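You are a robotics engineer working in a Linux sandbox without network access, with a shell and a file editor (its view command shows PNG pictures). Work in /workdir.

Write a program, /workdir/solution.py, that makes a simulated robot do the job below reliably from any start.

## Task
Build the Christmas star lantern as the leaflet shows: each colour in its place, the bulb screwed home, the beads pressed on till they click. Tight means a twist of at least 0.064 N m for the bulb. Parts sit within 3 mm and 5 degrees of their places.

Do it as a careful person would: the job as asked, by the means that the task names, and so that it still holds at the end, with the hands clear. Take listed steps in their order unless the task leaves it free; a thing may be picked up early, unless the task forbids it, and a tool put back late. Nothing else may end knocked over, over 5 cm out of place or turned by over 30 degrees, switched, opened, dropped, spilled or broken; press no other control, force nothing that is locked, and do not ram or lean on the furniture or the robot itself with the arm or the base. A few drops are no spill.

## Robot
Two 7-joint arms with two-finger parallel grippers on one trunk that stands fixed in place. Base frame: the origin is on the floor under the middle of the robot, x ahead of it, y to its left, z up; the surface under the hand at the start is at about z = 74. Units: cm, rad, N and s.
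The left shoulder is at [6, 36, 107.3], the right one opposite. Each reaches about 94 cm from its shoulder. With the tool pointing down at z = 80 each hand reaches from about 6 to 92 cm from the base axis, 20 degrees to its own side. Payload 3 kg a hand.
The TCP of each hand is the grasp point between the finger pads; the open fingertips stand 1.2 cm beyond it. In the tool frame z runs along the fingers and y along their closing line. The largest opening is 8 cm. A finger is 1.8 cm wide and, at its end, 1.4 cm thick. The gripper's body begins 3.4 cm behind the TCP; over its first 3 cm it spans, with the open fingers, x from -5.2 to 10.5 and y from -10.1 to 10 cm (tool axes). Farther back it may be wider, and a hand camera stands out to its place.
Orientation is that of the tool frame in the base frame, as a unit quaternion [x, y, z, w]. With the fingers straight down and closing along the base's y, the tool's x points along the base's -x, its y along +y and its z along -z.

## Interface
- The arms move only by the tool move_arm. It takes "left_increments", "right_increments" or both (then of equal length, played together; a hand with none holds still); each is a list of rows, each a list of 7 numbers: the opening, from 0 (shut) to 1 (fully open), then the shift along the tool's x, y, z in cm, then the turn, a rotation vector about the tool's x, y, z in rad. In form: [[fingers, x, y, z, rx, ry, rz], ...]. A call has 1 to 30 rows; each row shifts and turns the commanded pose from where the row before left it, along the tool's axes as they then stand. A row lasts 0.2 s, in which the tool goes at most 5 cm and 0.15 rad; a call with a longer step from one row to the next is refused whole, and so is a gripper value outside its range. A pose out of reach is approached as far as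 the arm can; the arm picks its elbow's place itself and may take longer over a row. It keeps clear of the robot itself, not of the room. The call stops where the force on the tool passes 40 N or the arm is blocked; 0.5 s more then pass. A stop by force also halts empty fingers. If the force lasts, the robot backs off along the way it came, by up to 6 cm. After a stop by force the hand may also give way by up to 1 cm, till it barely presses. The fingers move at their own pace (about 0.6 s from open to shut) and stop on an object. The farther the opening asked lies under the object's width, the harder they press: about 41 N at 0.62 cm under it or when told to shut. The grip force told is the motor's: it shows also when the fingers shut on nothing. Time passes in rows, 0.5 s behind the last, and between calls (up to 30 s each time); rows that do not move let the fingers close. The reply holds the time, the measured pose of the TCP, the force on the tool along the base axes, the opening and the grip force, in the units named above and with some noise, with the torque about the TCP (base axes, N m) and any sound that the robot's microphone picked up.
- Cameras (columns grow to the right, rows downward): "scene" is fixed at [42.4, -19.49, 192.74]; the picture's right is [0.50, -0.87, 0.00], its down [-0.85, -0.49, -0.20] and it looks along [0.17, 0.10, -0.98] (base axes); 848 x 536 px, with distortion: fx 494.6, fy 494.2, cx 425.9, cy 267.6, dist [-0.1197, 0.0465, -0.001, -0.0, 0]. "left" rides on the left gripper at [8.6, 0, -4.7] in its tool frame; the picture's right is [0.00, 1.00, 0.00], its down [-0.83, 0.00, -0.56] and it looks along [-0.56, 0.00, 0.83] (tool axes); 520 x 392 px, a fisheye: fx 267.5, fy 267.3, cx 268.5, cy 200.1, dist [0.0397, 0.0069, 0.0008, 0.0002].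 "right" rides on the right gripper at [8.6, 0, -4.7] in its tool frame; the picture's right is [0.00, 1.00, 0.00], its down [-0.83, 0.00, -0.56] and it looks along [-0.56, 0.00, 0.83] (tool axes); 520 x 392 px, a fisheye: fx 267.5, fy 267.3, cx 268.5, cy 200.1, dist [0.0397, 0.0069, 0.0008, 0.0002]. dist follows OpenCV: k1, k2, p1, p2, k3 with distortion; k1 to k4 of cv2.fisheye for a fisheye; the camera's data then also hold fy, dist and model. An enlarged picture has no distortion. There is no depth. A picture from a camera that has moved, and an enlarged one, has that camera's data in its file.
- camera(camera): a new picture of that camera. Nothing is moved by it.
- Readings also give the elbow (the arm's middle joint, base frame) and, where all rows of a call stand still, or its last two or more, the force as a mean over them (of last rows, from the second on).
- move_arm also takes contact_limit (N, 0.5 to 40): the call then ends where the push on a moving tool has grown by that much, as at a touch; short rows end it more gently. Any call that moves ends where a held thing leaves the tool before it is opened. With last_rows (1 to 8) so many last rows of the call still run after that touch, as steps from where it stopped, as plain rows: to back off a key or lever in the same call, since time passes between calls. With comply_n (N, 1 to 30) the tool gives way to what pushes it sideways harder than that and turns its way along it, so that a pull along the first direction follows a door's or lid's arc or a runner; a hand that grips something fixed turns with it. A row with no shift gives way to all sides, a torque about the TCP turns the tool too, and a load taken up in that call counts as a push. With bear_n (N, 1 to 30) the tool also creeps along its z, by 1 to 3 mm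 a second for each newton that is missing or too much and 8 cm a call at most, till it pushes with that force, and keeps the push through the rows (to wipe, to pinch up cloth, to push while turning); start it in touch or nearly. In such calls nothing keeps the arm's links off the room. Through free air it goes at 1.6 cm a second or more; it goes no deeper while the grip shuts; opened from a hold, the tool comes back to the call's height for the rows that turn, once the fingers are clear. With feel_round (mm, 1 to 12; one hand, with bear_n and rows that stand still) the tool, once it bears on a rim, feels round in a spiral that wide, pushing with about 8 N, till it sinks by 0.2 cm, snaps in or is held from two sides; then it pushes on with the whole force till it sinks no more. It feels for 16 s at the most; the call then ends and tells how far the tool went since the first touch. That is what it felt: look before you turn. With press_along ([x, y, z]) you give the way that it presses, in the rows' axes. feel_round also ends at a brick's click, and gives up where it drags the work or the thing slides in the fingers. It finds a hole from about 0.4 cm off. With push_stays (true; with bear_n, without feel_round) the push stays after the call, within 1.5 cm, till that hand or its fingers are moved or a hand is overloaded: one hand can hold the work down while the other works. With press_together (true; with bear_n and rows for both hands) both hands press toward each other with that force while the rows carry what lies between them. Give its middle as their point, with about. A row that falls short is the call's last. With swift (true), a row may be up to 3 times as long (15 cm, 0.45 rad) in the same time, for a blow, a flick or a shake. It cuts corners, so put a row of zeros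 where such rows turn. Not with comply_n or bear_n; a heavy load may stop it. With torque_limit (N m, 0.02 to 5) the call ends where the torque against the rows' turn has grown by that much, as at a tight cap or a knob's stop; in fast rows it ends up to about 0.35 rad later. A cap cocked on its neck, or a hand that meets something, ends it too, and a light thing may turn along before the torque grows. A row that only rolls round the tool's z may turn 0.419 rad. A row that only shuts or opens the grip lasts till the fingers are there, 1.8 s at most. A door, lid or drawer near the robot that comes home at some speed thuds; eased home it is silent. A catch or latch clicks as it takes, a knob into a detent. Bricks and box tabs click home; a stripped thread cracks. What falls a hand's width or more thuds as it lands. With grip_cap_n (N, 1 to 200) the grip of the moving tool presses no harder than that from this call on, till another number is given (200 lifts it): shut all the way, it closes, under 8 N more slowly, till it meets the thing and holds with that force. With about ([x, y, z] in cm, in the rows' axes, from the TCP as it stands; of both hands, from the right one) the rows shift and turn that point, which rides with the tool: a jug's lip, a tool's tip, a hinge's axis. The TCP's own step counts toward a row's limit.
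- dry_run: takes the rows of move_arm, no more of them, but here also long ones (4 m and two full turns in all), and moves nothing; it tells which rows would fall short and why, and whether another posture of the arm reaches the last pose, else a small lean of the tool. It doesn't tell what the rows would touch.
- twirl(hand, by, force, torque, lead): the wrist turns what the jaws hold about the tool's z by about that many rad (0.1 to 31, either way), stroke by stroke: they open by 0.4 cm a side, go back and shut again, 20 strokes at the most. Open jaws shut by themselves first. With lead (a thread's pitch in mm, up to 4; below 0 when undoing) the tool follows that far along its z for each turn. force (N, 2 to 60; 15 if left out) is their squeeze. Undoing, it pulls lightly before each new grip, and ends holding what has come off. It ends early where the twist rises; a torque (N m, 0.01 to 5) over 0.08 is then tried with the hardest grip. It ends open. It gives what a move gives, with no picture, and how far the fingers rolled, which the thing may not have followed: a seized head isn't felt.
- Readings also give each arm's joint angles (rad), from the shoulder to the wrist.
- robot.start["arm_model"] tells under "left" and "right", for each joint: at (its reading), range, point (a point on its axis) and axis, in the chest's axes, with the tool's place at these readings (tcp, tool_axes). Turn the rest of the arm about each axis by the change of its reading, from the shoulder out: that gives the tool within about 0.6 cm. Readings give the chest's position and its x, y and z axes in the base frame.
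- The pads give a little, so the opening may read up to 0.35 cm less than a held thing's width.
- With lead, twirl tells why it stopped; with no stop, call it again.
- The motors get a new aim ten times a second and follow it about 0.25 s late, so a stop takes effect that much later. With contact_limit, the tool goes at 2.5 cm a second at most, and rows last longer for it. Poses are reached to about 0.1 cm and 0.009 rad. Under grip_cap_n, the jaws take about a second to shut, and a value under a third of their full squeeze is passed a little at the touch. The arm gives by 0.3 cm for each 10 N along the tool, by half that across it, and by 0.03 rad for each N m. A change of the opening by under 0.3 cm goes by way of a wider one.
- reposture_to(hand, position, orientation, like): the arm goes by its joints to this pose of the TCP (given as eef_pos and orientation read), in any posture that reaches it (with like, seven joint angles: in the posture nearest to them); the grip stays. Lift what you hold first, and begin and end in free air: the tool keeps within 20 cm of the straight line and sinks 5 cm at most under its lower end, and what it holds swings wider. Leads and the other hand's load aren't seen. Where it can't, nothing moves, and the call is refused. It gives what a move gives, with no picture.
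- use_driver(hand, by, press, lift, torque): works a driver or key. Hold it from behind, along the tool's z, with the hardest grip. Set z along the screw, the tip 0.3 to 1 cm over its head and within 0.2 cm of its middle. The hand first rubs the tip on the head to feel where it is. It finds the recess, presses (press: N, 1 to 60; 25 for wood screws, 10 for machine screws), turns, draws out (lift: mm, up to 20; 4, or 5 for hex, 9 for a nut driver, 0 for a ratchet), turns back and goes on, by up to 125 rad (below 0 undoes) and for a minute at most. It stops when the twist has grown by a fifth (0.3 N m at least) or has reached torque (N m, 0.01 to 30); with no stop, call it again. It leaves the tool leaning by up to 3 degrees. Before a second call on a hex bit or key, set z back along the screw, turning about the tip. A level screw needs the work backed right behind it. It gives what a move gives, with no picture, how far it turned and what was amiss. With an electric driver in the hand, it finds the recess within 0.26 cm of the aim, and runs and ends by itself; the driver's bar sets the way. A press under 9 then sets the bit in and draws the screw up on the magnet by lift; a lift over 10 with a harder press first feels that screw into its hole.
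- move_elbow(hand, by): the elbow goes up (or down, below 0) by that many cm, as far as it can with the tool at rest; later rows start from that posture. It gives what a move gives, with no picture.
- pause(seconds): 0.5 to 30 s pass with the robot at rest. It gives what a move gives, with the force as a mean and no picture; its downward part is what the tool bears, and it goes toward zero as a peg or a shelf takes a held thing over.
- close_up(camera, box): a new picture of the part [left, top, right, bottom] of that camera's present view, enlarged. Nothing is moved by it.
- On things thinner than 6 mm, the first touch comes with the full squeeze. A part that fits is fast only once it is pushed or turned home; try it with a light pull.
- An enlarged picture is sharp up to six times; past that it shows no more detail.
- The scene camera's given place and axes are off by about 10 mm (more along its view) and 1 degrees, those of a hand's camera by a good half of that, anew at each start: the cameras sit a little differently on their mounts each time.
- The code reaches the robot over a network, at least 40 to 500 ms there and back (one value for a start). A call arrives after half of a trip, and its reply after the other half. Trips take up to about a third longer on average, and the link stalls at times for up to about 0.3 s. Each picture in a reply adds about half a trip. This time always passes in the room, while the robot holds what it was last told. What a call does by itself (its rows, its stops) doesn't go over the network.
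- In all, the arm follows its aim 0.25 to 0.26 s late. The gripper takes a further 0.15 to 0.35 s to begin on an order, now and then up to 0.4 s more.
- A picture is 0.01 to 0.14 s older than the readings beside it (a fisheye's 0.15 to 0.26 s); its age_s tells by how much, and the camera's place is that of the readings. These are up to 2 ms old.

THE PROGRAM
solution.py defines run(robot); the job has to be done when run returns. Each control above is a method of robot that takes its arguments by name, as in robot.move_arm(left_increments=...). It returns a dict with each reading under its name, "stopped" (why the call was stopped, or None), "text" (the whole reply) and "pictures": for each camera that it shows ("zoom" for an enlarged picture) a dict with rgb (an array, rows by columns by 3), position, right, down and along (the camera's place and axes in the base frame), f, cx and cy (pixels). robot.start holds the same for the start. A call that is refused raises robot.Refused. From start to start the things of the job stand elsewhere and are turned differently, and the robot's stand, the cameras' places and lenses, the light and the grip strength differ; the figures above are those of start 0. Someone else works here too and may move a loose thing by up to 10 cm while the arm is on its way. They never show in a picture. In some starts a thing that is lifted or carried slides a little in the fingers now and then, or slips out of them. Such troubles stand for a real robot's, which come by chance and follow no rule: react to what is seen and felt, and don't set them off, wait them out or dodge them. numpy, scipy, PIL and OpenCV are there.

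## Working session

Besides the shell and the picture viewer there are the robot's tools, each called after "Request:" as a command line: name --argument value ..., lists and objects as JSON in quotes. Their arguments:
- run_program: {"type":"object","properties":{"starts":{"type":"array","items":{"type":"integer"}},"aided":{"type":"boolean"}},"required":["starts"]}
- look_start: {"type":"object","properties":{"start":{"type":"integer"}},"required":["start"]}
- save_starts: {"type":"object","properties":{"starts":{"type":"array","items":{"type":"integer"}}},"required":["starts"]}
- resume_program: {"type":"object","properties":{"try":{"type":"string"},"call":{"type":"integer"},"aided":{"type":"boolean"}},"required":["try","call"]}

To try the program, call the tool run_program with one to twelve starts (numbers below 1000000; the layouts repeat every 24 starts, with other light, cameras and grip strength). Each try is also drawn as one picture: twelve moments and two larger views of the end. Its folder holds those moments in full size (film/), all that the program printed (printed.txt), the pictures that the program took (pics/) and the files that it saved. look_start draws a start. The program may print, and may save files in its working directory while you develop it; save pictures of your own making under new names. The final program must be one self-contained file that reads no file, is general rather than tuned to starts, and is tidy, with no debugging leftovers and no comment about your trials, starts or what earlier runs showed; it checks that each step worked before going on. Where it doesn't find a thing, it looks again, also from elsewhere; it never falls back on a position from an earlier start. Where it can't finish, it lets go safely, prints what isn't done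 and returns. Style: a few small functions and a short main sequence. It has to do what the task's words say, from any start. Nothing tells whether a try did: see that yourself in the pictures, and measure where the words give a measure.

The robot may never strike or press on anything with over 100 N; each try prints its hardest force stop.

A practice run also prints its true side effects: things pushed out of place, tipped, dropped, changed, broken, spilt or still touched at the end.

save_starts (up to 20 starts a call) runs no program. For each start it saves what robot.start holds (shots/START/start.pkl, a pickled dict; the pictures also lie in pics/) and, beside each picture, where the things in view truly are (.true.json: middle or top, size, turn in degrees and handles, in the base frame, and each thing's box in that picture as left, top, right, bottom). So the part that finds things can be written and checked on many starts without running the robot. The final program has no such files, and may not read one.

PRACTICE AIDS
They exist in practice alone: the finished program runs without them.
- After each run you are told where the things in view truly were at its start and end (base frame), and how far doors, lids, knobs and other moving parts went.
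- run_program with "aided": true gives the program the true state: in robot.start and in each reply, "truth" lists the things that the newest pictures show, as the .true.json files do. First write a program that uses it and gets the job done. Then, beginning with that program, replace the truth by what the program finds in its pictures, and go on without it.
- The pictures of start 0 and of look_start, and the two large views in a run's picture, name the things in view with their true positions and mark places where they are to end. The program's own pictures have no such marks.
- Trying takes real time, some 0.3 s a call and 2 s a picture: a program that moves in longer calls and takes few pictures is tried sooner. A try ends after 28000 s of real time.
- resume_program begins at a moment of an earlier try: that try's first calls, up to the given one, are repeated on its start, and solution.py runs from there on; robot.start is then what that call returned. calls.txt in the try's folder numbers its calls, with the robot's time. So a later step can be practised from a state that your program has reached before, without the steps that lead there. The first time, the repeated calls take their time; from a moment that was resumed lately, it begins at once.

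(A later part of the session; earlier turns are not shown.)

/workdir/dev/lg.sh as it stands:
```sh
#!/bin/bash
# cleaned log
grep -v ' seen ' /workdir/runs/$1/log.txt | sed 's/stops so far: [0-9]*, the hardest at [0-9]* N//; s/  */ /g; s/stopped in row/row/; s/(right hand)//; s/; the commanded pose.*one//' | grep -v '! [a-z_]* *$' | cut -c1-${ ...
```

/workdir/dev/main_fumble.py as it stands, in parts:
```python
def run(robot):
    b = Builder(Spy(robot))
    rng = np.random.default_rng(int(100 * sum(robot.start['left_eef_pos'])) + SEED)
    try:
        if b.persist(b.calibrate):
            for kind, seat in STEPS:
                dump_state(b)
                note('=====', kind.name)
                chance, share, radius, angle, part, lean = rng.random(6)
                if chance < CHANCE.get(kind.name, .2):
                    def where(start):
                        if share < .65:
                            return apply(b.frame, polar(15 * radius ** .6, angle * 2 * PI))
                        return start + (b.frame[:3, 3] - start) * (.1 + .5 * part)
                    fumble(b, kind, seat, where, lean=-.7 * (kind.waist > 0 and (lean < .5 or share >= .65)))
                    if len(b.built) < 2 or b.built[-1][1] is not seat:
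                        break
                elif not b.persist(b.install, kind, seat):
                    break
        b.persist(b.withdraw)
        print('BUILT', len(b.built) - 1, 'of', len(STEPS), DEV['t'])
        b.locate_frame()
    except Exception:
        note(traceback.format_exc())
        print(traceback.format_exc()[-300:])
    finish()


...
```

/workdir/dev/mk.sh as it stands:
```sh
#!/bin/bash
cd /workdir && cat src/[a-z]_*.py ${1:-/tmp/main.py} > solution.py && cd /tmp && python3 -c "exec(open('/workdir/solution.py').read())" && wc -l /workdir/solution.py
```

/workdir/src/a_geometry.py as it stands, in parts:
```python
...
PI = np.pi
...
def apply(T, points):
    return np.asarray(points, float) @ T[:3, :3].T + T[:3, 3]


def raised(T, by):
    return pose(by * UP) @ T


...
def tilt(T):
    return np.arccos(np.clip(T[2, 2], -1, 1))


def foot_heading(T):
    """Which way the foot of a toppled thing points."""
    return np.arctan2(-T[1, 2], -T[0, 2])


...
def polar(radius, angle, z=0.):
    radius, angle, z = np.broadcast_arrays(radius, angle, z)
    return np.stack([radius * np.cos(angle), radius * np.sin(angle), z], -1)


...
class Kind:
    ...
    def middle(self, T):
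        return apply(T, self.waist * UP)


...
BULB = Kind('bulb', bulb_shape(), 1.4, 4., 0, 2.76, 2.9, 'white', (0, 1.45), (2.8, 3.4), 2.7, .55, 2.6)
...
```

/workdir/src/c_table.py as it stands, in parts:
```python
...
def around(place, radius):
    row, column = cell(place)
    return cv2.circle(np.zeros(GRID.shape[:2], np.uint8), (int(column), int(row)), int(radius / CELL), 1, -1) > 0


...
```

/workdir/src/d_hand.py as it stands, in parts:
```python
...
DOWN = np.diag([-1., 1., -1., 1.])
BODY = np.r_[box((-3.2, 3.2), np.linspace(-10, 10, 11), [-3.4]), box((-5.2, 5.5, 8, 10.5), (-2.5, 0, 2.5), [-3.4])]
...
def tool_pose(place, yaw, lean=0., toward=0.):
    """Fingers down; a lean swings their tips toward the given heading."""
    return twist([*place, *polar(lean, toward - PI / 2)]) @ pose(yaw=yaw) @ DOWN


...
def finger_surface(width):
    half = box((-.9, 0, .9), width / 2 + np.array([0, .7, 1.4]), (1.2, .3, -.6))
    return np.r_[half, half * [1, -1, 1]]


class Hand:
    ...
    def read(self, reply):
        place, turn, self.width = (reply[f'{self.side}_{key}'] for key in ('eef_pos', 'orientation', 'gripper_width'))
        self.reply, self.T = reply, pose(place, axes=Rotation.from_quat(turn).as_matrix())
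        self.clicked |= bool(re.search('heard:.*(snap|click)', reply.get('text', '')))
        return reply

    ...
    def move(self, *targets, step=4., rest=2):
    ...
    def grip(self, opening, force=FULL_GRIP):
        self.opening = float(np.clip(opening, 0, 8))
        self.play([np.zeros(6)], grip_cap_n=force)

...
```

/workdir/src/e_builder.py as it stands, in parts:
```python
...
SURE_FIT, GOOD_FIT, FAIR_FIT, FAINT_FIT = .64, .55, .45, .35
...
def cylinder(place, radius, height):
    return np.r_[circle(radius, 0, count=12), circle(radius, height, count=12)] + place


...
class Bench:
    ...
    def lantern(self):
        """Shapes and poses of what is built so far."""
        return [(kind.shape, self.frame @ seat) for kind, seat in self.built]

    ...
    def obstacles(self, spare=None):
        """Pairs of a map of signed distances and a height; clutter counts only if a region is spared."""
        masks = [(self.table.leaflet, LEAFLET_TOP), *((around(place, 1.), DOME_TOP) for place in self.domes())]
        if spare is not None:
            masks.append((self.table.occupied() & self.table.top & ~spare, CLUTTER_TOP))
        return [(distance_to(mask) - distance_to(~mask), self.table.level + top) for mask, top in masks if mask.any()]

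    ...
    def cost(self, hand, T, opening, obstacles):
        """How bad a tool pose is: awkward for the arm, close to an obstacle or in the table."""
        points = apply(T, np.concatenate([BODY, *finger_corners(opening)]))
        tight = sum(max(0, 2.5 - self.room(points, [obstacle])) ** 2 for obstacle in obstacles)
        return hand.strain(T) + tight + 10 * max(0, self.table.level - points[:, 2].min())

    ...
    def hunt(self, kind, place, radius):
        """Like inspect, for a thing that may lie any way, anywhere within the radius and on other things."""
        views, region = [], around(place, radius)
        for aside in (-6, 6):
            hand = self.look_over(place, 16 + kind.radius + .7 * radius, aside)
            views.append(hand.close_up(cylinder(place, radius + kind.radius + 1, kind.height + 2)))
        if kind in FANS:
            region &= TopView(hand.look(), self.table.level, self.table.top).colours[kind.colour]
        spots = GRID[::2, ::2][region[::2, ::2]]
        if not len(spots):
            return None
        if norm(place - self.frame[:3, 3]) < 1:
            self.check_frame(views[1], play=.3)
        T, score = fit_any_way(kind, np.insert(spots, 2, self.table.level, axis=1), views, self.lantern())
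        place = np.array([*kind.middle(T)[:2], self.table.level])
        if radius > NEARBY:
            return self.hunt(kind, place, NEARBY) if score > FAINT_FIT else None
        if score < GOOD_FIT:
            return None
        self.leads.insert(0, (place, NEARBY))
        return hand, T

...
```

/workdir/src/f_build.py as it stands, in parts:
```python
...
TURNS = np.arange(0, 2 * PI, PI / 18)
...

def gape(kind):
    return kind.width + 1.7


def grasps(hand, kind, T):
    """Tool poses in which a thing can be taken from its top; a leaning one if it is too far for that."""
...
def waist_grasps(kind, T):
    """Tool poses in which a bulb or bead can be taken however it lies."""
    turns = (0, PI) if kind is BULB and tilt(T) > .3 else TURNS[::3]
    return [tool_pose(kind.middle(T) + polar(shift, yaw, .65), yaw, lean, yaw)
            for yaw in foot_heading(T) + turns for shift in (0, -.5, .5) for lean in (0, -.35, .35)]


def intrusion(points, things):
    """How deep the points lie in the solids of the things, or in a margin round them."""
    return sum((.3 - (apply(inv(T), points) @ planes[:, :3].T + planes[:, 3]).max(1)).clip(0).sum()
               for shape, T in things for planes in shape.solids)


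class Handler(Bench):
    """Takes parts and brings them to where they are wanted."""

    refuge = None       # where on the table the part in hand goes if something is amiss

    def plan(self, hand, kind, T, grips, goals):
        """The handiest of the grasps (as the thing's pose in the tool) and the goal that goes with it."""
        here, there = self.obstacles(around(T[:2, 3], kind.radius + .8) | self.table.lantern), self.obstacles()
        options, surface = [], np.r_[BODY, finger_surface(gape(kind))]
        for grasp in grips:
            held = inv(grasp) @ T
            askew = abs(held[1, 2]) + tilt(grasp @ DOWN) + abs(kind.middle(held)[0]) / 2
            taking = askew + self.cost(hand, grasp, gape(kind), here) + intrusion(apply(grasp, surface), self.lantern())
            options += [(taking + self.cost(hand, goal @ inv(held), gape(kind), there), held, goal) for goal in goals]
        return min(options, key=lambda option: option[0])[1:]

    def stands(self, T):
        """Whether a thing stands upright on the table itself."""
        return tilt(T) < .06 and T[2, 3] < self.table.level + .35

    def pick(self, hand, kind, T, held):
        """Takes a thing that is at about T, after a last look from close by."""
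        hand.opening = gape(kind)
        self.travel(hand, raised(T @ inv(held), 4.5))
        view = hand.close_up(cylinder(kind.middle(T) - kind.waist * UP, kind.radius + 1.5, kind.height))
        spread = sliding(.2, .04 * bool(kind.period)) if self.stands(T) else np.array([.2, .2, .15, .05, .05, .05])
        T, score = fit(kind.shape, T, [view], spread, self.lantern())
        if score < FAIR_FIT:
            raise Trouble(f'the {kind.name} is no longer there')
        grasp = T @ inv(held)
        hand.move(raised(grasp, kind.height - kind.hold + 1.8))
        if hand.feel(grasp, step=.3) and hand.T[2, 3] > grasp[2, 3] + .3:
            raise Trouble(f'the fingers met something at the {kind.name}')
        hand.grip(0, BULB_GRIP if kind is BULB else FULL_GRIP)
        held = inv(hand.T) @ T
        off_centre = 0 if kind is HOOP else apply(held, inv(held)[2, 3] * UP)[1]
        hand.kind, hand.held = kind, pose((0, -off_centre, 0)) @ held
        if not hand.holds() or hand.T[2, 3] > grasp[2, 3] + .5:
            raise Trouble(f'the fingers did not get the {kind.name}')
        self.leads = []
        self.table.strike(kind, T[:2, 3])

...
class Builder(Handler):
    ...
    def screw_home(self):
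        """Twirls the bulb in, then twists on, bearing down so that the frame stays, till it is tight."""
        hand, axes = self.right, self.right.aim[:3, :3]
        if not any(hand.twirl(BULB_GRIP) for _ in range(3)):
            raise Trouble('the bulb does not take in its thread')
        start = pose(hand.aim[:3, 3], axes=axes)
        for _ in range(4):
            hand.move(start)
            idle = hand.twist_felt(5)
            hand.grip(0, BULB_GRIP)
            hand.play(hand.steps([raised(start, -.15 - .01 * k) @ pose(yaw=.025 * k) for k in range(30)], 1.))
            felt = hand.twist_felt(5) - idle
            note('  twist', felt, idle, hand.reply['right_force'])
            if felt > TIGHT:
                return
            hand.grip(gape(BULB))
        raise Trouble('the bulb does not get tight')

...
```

```bash
cd /workdir && python3 - <<'EOF'
def sub(path, old, new, count=1):
    s=open(path).read()
    assert s.count(old)>=1, (path, old)
    open(path,'w').write(s.replace(old,new,count))
F='src/f_build.py'; E='src/e_builder.py'
sub(E,"cylinder(place, radius + kind.radius + 1, kind.height + 2)","cylinder(place, max(7, radius + kind.radius + 1), kind.height + 2)")
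sub(E,'''        if score < GOOD_FIT:
            return None
        self.leads''','''        if score < FAIR_FIT:
            return None
        self.leads''')
sub(F,'''def gape(kind):
    return kind.width + 1.7


''','')
sub(F,'''    turns = (0, PI) if kind is BULB and tilt(T) > .3 else TURNS[::3]
    return [tool_pose(kind.middle(T) + polar(shift, yaw, .65), yaw, lean, yaw)
            for yaw in foot_heading(T) + turns for shift in (0, -.5, .5) for lean in (0, -.35, .35)]
''','''    return [tool_pose(kind.middle(T) + polar(shift, yaw, rise), yaw, lean, yaw)
            for yaw in foot_heading(T) + TURNS[::2] for rise in (.65, .95) for shift in (0, -.5, .5) for lean in (0, -.35, .35)]
''')
sub(F,'''    refuge = None       # where on the table the part in hand goes if something is amiss

    def plan(self, hand, kind, T, grips, goals):
        """The handiest of the grasps (as the thing's pose in the tool) and the goal that goes with it."""
        here, there = self.obstacles(around(T[:2, 3], kind.radius + .8) | self.table.lantern), self.obstacles()
        options, surface = [], np.r_[BODY, finger_surface(gape(kind))]
        for grasp in grips:
            held = inv(grasp) @ T
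            askew = abs(held[1, 2]) + tilt(grasp @ DOWN) + abs(kind.middle(held)[0]) / 2
            taking = askew + self.cost(hand, grasp, gape(kind), here) + intrusion(apply(grasp, surface), self.lantern())
            options += [(taking + self.cost(hand, goal @ inv(held), gape(kind), there), held, goal) for goal in goals]
        return min(options, key=lambda option: option[0])[1:]

    def stands(self, T):
        """Whether a thing stands upright on the table itself."""
        return tilt(T) < .06 and T[2, 3] < self.table.level + .35
''','''    refuge = None       # where on the table the part in hand goes if something is amiss
    failed = ()         # grasps that were tried in vain since the last one that worked

    def stands(self, T):
        """Whether a thing stands upright on the table itself."""
        return tilt(T) < .06 and T[2, 3] < self.table.level + .35

    def gape(self, kind, T):
        return kind.width + (1.7 if self.stands(T) else 1.2)

    def plan(self, hand, kind, T, grips, goals):
        """The handiest of the grasps (as the thing's pose in the tool) and the goal that goes with it."""
        def taking(grasp):
            held = inv(grasp) @ T
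            askew = abs(held[1, 2]) + tilt(grasp @ DOWN) + abs(kind.middle(held)[0]) / 2
            repeated = sum(3 * (grasp[:3, 1] @ tried[:3, 1]) ** 16 for tried in self.failed)
            return askew + repeated + self.cost(hand, grasp, gape, here) + intrusion(apply(grasp, surface), things)

        gape, things = self.gape(kind, T), [*self.lantern(), (kind.shape, T)]
        here, there = self.obstacles(around(T[:2, 3], kind.radius + .8) | self.table.lantern), self.obstacles()
        surface = np.r_[BODY, finger_surface(gape)]
        takings = sorted(((taking(grasp), inv(grasp) @ T) for grasp in grips), key=lambda option: option[0])[:60]
        options = [(cost + self.cost(hand, goal @ inv(held), gape, there), held, goal) for cost, held in takings for goal in goals]
        return min(options, key=lambda option: option[0])[1:]
''')
sub(F,"        hand.opening = gape(kind)\n","        hand.opening = self.gape(kind, T)\n")
sub(F,'''        grasp = T @ inv(held)
        hand.move(raised(grasp''','''        grasp = T @ inv(held)
        self.failed += (grasp,)
        hand.move(raised(grasp''')
sub(F,'''        self.leads = []
        self.table.strike''','''        self.leads, self.failed = [], ()
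        self.table.strike''')
sub(F,"hand.grip(gape(BULB))","hand.grip(BULB.width + 1.2)")
EOF
sed -i 's/^SEED, CHANCE = .*/SEED, CHANCE = 1, dict(bulb=1., reflector=0., dome=.6, hoop=.6, bead=.6)/; s/if share < .65:/if share < .65 and kind is not BULB:/; s/(lean < .5 or share >= .65)/(lean < .5 or share >= .65 or kind is BULB)/' dev/main_fumble.py; dev/mk.sh dev/main_fumble.py
```

```text
1578 /workdir/solution.py
```

Request:
run_program --starts '[108,109]' --aided true

```text
start 108: the program ran to its end; ended at 439 s after 172 calls; force stops 0; side effects: none; picture: runs/017_start108/film.png
truly, at the start (base frame, cm): lantern frame middle [69.1, -30.1, 76.1], turned -92.0 degrees; star point middle [51.4, -48.4, 75.4], turned -106.0 degrees; fan pane middle [83.4, 10.9, 75.4], turned 85.0 degrees; star point middle [51.6, -56.8, 75.4], turned -84.0 degrees; fan pane middle [60.6, -5.9, 75.4], turned 124.0 degrees; star point middle [52.1, -64.2, 75.4], turned -91.0 degrees; fan pane middle [71.6, -7.5, 75.4], turned -92.0 degrees; star point middle [52.7, -72.8, 75.4], turned 133.0 degrees; fan pane middle [82.6, -7.7, 75.4], turned -161.0 degrees; star point middle [51.4, 19.9, 75.4], turned 50.0 degrees; fan pane middle [71.5, 9.0, 75.4], turned -78.0 degrees; shell dome middle [75.7, -64.5, 77.7], turned -99.0 degrees; reflector middle [62.8, 9.6, 74.7], turned -68.0 degrees; hoop middle [74.2, -61.9, 74.4], turned -73.0 degrees; bulb middle [61.5, 21.2, 76.0], turned 28.0 degrees; bead middle [48.9, 1.1, 74.8], turned 110.0 degrees
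truly, at the end (base frame, cm): lantern frame middle [69.1, -30.2, 76.1], turned -92.0 degrees; star point middle [51.4, -48.4, 75.4], turned -106.0 degrees; fan pane middle [83.4, 10.9, 75.4], turned 85.0 degrees; star point middle [51.6, -56.8, 75.4], turned -84.0 degrees; fan pane middle [60.6, -5.9, 75.4], turned 124.0 degrees; star point middle [52.1, -64.2, 75.4], turned -91.0 degrees; fan pane middle [71.6, -7.5, 75.4], turned -92.0 degrees; star point middle [52.7, -72.8, 75.4], turned 133.0 degrees; fan pane middle [82.6, -7.7, 75.4], turned -161.0 degrees; star point middle [51.4, 19.9, 75.4], turned 50.0 degrees; fan pane middle [71.5, 9.0, 75.4], turned -78.0 degrees; shell dome middle [75.7, -64.5, 77.7], turned -99.0 degrees; reflector middle [67.5, -30.2, 75.2], turned -80.0 degrees; hoop middle [74.2, -61.9, 74.4], turned -73.0 degrees; bulb middle [65.2, -13.2, 75.1], turned 163.0 degrees; bead middle [48.9, 1.1, 74.8], turned 110.0 degrees
Mishap: the bulb is no longer there.
Mishap: the bulb is no longer there.
Mishap: the bulb is no longer there.
Mishap: the bulb is no longer there.
Mishap: the bulb is no longer there.
BUILT 1 of 19 434.6

start 109: the program ran to its end; ended at 1347 s after 570 calls; force stops 0; side effects: parol fan3 is still touched; picture: runs/017_start109/film.png
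truly, at the start (base frame, cm): lantern frame middle [72.6, -20.0, 76.1], turned -90.0 degrees; star point middle [56.3, -38.3, 75.4], turned -90.0 degrees; fan pane middle [76.6, 20.0, 75.4], turned -108.0 degrees; star point middle [52.9, -46.2, 75.4], turned -97.0 degrees; fan pane middle [61.4, 3.4, 75.4], turned -79.0 degrees; star point middle [52.6, -57.1, 75.4], turned -80.0 degrees; fan pane middle [70.3, 0.6, 75.4], turned -85.0 degrees; star point middle [62.9, -73.7, 75.4], turned -178.0 degrees; fan pane middle [82.2, -0.1, 75.4], turned -136.0 degrees; star point middle [51.0, 29.6, 75.4], turned -86.0 degrees; fan pane middle [89.4, 15.9, 75.4], turned -159.0 degrees; shell dome middle [73.2, -50.0, 77.7], turned -77.0 degrees; reflector middle [66.1, 24.1, 74.7], turned 15.0 degrees; hoop middle [73.5, -52.9, 74.4], turned -91.0 degrees; bulb middle [59.6, 21.9, 76.0], turned 171.0 degrees; bead middle [55.1, 8.3, 74.8], turned -167.0 degrees
truly, at the end (base frame, cm): lantern frame middle [72.5, -20.1, 76.1], turned -91.0 degrees; star point middle [65.2, -15.8, 76.0], turned 53.0 degrees; fan pane middle [77.5, -15.6, 76.0], turned -54.0 degrees; star point middle [73.1, -26.9, 76.0], turned -163.0 degrees; fan pane middle [61.4, 3.4, 75.4], turned -79.0 degrees; star point middle [65.2, -24.3, 76.0], turned 125.0 degrees; fan pane middle [70.3, 0.6, 75.4], turned -85.0 degrees; star point middle [78.2, -20.0, 76.0], turned -90.0 degrees; fan pane middle [70.7, -19.9, 91.8], turned 31.0 degrees; star point middle [73.3, -13.1, 76.0], turned -19.0 degrees; fan pane middle [89.4, 15.9, 75.4], turned -159.0 degrees; shell dome middle [73.2, -50.0, 77.7], turned -77.0 degrees; reflector middle [71.0, -20.1, 75.2], turned -45.0 degrees; hoop middle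 [73.5, -52.9, 74.4], turned -91.0 degrees; bulb middle [71.0, -20.1, 77.0], turned 154.0 degrees; bead middle [55.1, 8.3, 74.8], turned -167.0 degrees
Mishap: the bulb is no longer there.
Mishap: the bulb is no longer there.
Mishap: the right arm did not get there: out of reach.
Mishap: the right arm did not get there: out of reach.
Mishap: the right arm did not get there: out of reach.
Mishap: the right arm did not get there: out of reach.
Mishap: the right arm did not get there: out of reach.
Mishap: the right arm did not get there: out of reach.
Mishap: the right arm did not get there: out of reach.
Mishap: the right arm did not get there: out of reach.
Mishap: the right arm did not get there: out of reach.
Mishap: the right arm did not get there: out of reach.
BUILT 8 of 19 1341.2
```

```bash
cd /workdir; cat > dev/sum.sh <<'EOF'
#!/bin/bash
for s in "$@"; do echo == $s; W=230 /workdir/dev/lg.sh $s | grep -E 'fumble|DROPPED|RESULT|TROUBLE|tilt|twist|Error|way#|left the tool' | awk '!/way#/ || (c++%2==0)' | sed 's/ moved.*//; s/[0-9]* places, //' | cut -c1-${C:-130}; done
EOF
chmod +x dev/sum.sh; dev/sum.sh 017_start108 017_start109
```

```text
== 017_start108
[58 124s] ===== fumble bulb
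[90 193s] DROPPED bulb [ 57.8 -15.8 74. ]
[127 267s] way#24 hunt bulb 0.50 at [ 68.63 -29.99 74.39]
[127 267s] tilt 0.52, 27 s [([65.2, -13.2, 75.1], 73)]
[133 302s] way#27 hunt bulb 0.51 at [ 68.16 -29.74 73.58]
[133 302s] tilt 0.46, 13 s [([65.2, -13.2, 75.1], 73)]
[135 322s] TROUBLE the bulb is no longer there
[143 332s] way#31 hunt bulb 0.52 at [ 68.29 -30.46 73.01]
[143 332s] tilt 0.41, 13 s [([65.2, -13.2, 75.1], 73)]
[147 354s] TROUBLE the bulb is no longer there
[155 364s] way#35 hunt bulb 0.50 at [ 68.25 -30.49 72.92]
[155 364s] tilt 0.39, 13 s [([65.2, -13.2, 75.1], 73)]
[157 383s] TROUBLE the bulb is no longer there
[161 389s] way#39 hunt bulb 0.49 at [ 68.23 -30.3 73.18]
[161 389s] tilt 0.40, 12 s [([65.2, -13.2, 75.1], 73)]
[163 407s] TROUBLE the bulb is no longer there
[167 412s] way#43 hunt bulb 0.52 at [ 68.28 -29.79 73.38]
[167 412s] tilt 0.46, 12 s [([65.2, -13.2, 75.1], 73)]
[169 431s] TROUBLE the bulb is no longer there
[169 431s] RESULT bulb False
== 017_start109
[72 160s] ===== fumble bulb
[104 230s] DROPPED bulb [ 62.7 -13. 74. ]
[139 303s] way#28 hunt bulb 0.47 at [ 69.16 -18.87 78.13]
[139 303s] tilt 0.41, 28 s [([68.4, -17.6, 76.7], 99)]
[143 336s] way#30 hunt bulb 0.47 at [ 71.73 -18.72 74.07]
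[143 336s] tilt 0.75, 12 s [([68.4, -17.6, 76.7], 99)]
[147 357s] TROUBLE the bulb is no longer there
[151 362s] way#34 hunt bulb 0.46 at [ 71.67 -18.76 73.93]
[151 362s] tilt 0.69, 12 s [([68.4, -17.6, 76.7], 99)]
[153 381s] TROUBLE the bulb is no longer there
[157 386s] way#38 hunt bulb 0.44 at [ 71.61 -18.76 73.82]
[157 386s] tilt 0.67, 12 s [([68.4, -17.6, 76.7], 99)]
[161 404s] way#40 hunt bulb 0.41 at [ 69.32 -16.7 76.18]
[161 404s] tilt 0.74, 17 s [([68.4, -17.6, 76.7], 99)]
[167 429s] way#42 hunt bulb 0.56 at [ 67.15 -19.07 77.16]
[167 429s] tilt 1.75, 12 s [([68.4, -17.6, 76.7], 99)]
[185 483s] way#47 hunt bulb 0.70 at [ 55.67 -80.25 74.57]
[185 483s] tilt 1.28, 10 s [([54.3, -78.9, 75.1], 74)]
[221 653s] ! twirl fingers rolled: 0.384 strokes: 2 stopped: the twist at the wrist rose to the torque asked for ['left_mean force
[234 676s] twist 0.03599999999999999 0.0020000000000000005 [-0.2, -1.8, 4.0]
[248 702s] twist 0.012 0.004000000000000001 [1.0, -2.4, 5.8]
[262 727s] twist 0.10400000000000001 0.004 [-0.2, 0.3, 5.3]
[265 730s] RESULT bulb True
[265 730s] ===== fumble star point
[277 758s] DROPPED star point [ 73.1 -16.6 74. ]
[308 818s] way#64 hunt star point 0.38 at [ 73.69 -14.14 75.12]
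[308 818s] tilt 0.46, 28 s [([56.3, -38.3, 75.4], 0), ([52.9, -46.2, 75.4], 0), ([52.6, -57.1, 75.4], 0), ([73.4, -15.3, 76.7], 10
[312 851s] way#66 hunt star point 0.53 at [ 72.88 -14.65 74.92]
[312 851s] tilt 0.18, 11 s [([56.3, -38.3, 75.4], 0), ([52.9, -46.2, 75.4], 0), ([52.6, -57.1, 75.4], 0), ([73.4, -15.3, 76.7], 10
[351 939s] RESULT star point True
[514 1276s] TROUBLE the right arm did not get there: out of reach
[520 1284s] TROUBLE the right arm did not get there: out of reach
[526 1291s] TROUBLE the right arm did not get there: out of reach
[532 1298s] TROUBLE the right arm did not get there: out of reach
[538 1305s] TROUBLE the right arm did not get there: out of reach
[544 1312s] TROUBLE the right arm did not get there: out of reach
[550 1320s] TROUBLE the right arm did not get there: out of reach
[556 1327s] TROUBLE the right arm did not get there: out of reach
[562 1334s] TROUBLE the right arm did not get there: out of reach
[568 1341s] TROUBLE the right arm did not get there: out of reach
```

```bash
cd /workdir; ls; ls src dev runs | head -80; wc -l src/*; cat src/a_geometry.py
```

```text
dev
pics
runs
shots
solution.py
src
start0
dev:
ba0.py
base.py
blob.py
chk.py
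dims.json
dims.py
eng.py
lg.sh
lib.py
main_full.py
main_fumble.py
mk.sh
mont.py
sum.sh
tr.sh

runs:
003_start6
004_start6
005_start6
006_start0
006_start1
006_start12
006_start15
006_start17
006_start22
007_start21
007_start6
008_start21
009_start21
010_start21
011_start0
011_start1
011_start10
011_start12
011_start2
011_start22
011_start23
011_start4
012_start100
012_start101
012_start102
012_start103
012_start104
012_start105
013_start100
013_start101
013_start102
013_start103
013_start104
013_start105
014_start100
014_start101
015_start100
015_start101
016_start106
016_start107
017_start108
017_start109

src:
a_geometry.py
b_vision.py
c_table.py
d_hand.py
e_builder.py
f_build.py
z_dev.py
  240 src/a_geometry.py
  237 src/b_vision.py
  149 src/c_table.py
  166 src/d_hand.py
  263 src/e_builder.py
  325 src/f_build.py
  167 src/z_dev.py
 1547 total
"""Builds the star lantern: reflector, bulb, star points, fan panes, dome, hoop, beads.

Parts are spotted by colour in the hand cameras' wide pictures and then measured by fitting
edge models to close-ups.  The right hand does the building; a part that it cannot take from
straight above is first brought to a free place near it.  Lengths are in cm, angles in rad.
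"""
import re
from copy import copy
from dataclasses import dataclass

import cv2
import numpy as np
from numpy.linalg import inv, norm
from scipy.ndimage import gaussian_filter1d, maximum_filter
from scipy.optimize import least_squares
from scipy.spatial import ConvexHull
from scipy.spatial.transform import Rotation

PI = np.pi
FIFTH = 2 * PI / 5
UP = np.array([0., 0., 1.])


class Trouble(Exception):
    """A step did not work out."""


# ---------------------------------------------------------------- poses

def pose(place=(0, 0, 0), yaw=0., axes=None):
    T = np.eye(4)
    T[:3, :3] = Rotation.from_rotvec(yaw * UP).as_matrix() if axes is None else axes
    T[:3, 3] = place
    return T


def twist(step):
    """The pose made of a shift and a rotation vector."""
    return pose(step[:3], axes=Rotation.from_rotvec(step[3:]).as_matrix())


def untwist(T):
    return np.r_[T[:3, 3], Rotation.from_matrix(T[:3, :3]).as_rotvec()]


def apply(T, points):
    return np.asarray(points, float) @ T[:3, :3].T + T[:3, 3]


def raised(T, by):
    return pose(by * UP) @ T


def heading(T):
    return np.arctan2(T[1, 0] - T[0, 1], T[0, 0] + T[1, 1])


def tilt(T):
    return np.arccos(np.clip(T[2, 2], -1, 1))


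def foot_heading(T):
    """Which way the foot of a toppled thing points."""
    return np.arctan2(-T[1, 2], -T[0, 2])


def wrap(angle, period=2 * PI):
    return (angle + period / 2) % period - period / 2


def polar(radius, angle, z=0.):
    radius, angle, z = np.broadcast_arrays(radius, angle, z)
    return np.stack([radius * np.cos(angle), radius * np.sin(angle), z], -1)


def circle(radius, z, centre=(0, 0), count=32):
    return polar(radius, np.arange(count) * 2 * PI / count, z) + [centre[0], centre[1], 0]


def box(xs, ys, zs):
    return np.array([[x, y, z] for x in xs for y in ys for z in zs], float)


# ---------------------------------------------------------------- shapes

def samples(start, end, spacing, wire=0.):
    """Rows of point, direction and wire radius along a line."""
    length = norm(end - start)
    count = max(1, int(length / spacing))
    return [[*(start + t * (end - start)), *((end - start) / length), wire]
            for t in (np.arange(count) + .5) / count]


class Shape:
    """What a camera sees of a thing: sharp edges, rounded bodies, and solids that hide edges."""

    def __init__(self, spacing=.25):
        self.spacing, self.edges, self.bodies, self.solids = spacing, [], [], []

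    def line(self, points, closed=False, wire=0.):
        points = np.array(points, float)
        for a, b in zip(points, np.roll(points, -1, 0) if closed else points[1:]):
            self.edges += samples(a, b, self.spacing, wire)
        return self

    def ring(self, radius, z, centre=(0, 0), count=32):
        return self.line(circle(radius, z, centre, count), closed=True)

    def solid(self, corners):
        self.solids.append(np.unique(ConvexHull(corners).equations.round(5), axis=0))
        return self

    def hollow(self, inner, outer, height):
        for k in range(24):
            self.solid([polar(r, (k + e) * PI / 12, z)
                        for r in (inner + .05, outer) for e in (0, 1) for z in (0, height)])
        return self

    def lathe(self, profile, centre=(0, 0), count=32):
        self.bodies.append(np.concatenate([circle(r, z, centre, count) for r, z in profile]))
        return self.solid(np.concatenate([circle(r, z, centre, 12) for r, z in profile]))

    def knob(self, foot, top):
        return self.lathe([(.64, foot), (.64, top - .345), (.305, top)]).ring(.305, top, count=12)


FLOOR, RIB_TOP, RIM_TOP, SOCKET_TOP, PIN_TOP, PIN_RING = .62, 1.45, 2.21, 2.27, 4.15, 11.31
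HOOP_TOP = .87
FIFTHS = np.arange(5) * FIFTH


def pane_shape(wires, foot, spokes):
    top = np.c_[wires, np.full(len(wires), 1.225)]
    foot = np.c_[foot, np.zeros(len(foot))]
    shape = Shape().line(top, closed=True, wire=.05).line(foot, closed=True)
    for corner in top[spokes]:
        shape.line([corner, corner + (1 - .7 / norm(corner[:2])) * (1.5 * UP - corner)], wire=.04)
    return shape.solid(np.r_[top, foot, [1.45 * UP]]).knob(1.4, 3.)


def point_shape():
    return pane_shape([(3.744, 0), (-1.605, 2.594), (-1.605, -2.594)],
                      [(3.87, 0), (-1.668, 2.708), (-1.668, -2.708)], [0, 1, 2])


def fan_shape():
    def sector(apex, radius, half):
        return np.r_[[[apex, 0]], polar(radius, np.linspace(-half, half, 7))[:, :2] - [7.756, 0]]
    return pane_shape(sector(-2.172, 10.371, .582), sector(-2.248, 10.41, .589), [0, 1, 3, 5, 7])


def dome_shape():
    foot, eaves, crown = polar(4.91, FIFTHS), polar(4.91, FIFTHS, 2.836), polar(1.06, FIFTHS, 6.)
    shape = Shape().line(foot, closed=True).line(eaves, closed=True, wire=.05)
    for low, high in zip(eaves, crown):
        shape.line([low, high], wire=.05)
    return shape.solid(np.r_[foot, eaves * [.99, .99, 1], crown - .05 * UP]).knob(6., 7.61)


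def hoop_shape():
    shape = Shape(.8).ring(9.38, HOOP_TOP, count=96).ring(12.22, HOOP_TOP, count=96)
    for k in range(30):
        size, radius, z = (.88, 10.81, HOOP_TOP + .02) if k % 6 else (.335, PIN_RING, HOOP_TOP)
        shape.ring(size, z, polar(radius, k * PI / 15), 12)
    return shape.hollow(9.38, 12.22, HOOP_TOP)


def bulb_shape():
    glass = [(.93, 1.22), (1.375, 2.06), (1.375, 3.17), (.93, 3.8), (.31, 4.03)]
    return Shape(.2).lathe(glass).lathe([(.6, .1), (.6, 1.22)])


def bead_shape():
    shape = Shape(.12).lathe([(.81, 0), (.81, 1.05)]).ring(.81, 1.05).ring(.705, 1.36)
    return shape.lathe([(.705, 1.05), (.705, 1.36), (.31, 1.66)])


def reflector_shape():
    shape = Shape().ring(2.6, 1.29, count=48).ring(2.4, 1.29, count=48).ring(1.278, .283)
    return shape.ring(2.6, 0, count=48).hollow(2.4, 2.6, 1.29)


def frame_shape():
    shape = Shape(.6).ring(10.5, RIM_TOP, count=96).ring(12.22, RIM_TOP, count=96)
    shape.hollow(10.5, 12.22, RIM_TOP).lathe([(1.18, FLOOR), (1.18, SOCKET_TOP)])
    shape.ring(1.18, SOCKET_TOP, count=16).ring(.71, SOCKET_TOP, count=12)
    for angle in FIFTHS:
        pin = [(.297, RIM_TOP), (.297, PIN_TOP - .15), (.18, PIN_TOP)]
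        shape.lathe(pin, polar(PIN_RING, angle), 16)
        tip, left, right = polar(10.52, angle), polar(5.2, angle + PI / 5), polar(5.2, angle - PI / 5)
        for a, b in ((tip, left), (right, tip), (right, left)):
            along = (b - a) / norm(b - a)
            side = .14 * np.cross(UP, along)
            section = [side + FLOOR * UP, side + 1.3 * UP, RIB_TOP * UP, 1.3 * UP - side, FLOOR * UP - side]
            shape.solid([end + corner for end in (a, b) for corner in section])
            for corner in section:
                shape.line([a + .7 * along + corner, b - .7 * along + corner])
    return shape


def loop_shape():
    side = np.array([(12.3, 1.43, 1.15), (13.85, 1.43, 1.15), (14.57, 1.1, 1.15), (14.9, .4, 1.15)])
    return Shape(.15).line(np.r_[side, side[::-1] * [1, -1, 1]], wire=.3)


@dataclass(eq=False)
class Kind:
    """A sort of thing: its size, how it is held, and how it is spotted."""
    name: str
    shape: Shape
    radius: float
    height: float
    period: float       # the turn after which it looks the same; 0 for a round thing
    width: float        # between the fingers
    hold: float         # height of the TCP over its foot
    colour: str         # it fills the ring 'core' with this colour and leaves the ring 'halo' free
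    core: tuple
    halo: tuple
    level: float        # height of what shows that colour
    least: float        # the lowest score that counts as a sighting
    waist: float = 0.   # where along its axis it is held once it has toppled; 0 if it does not topple

    def middle(self, T):
        return apply(T, self.waist * UP)


def fan_kind(colour):
    return Kind(colour + ' fan pane', fan_shape(), 5.9, 3., 2 * PI, 1.28, 2.9, colour, (0, 2.1), (6.5, 7.5), 1.2, .75)


FRAME = Kind('frame', frame_shape(), 12.3, PIN_TOP, FIFTH, 0, 0, 'red', (10.7, 12), (13.5, 14.5), 2., .55)
HOOP = Kind('hoop', hoop_shape(), 12.3, HOOP_TOP, FIFTH, 2.84, 1.45, 'gold', (9.7, 11.9), (13, 14), .8, .6)
DOME = Kind('dome', dome_shape(), 5., 7.6, FIFTH, 1.28, 7.45, 'pale', (0, 3.9), (7, 8), 3., .55)
FANS = GREEN, BLUE, YELLOW = fan_kind('green'), fan_kind('blue'), fan_kind('yellow')
POINT = Kind('star point', point_shape(), 3.9, 3., 2 * PI, 1.28, 2.9, 'red', (0, 1.9), (4.5, 5.2), 1.2, .6)
REFLECTOR = Kind('reflector', reflector_shape(), 2.6, 1.3, 0, 5.2, 1.85, 'grey', (1.5, 2.5), (3.6, 4.4), 1., .6)
BULB = Kind('bulb', bulb_shape(), 1.4, 4., 0, 2.76, 2.9, 'white', (0, 1.45), (2.8, 3.4), 2.7, .55, 2.6)
BEAD = Kind('bead', bead_shape(), .8, 1.7, 0, 1.6, 1.6, 'white', (0, .8), (1.7, 2.3), 1.2, .45, 1.05)
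KINDS = [FRAME, HOOP, DOME, GREEN, BLUE, YELLOW, POINT, REFLECTOR, BULB, BEAD]
LOOP = loop_shape()
```

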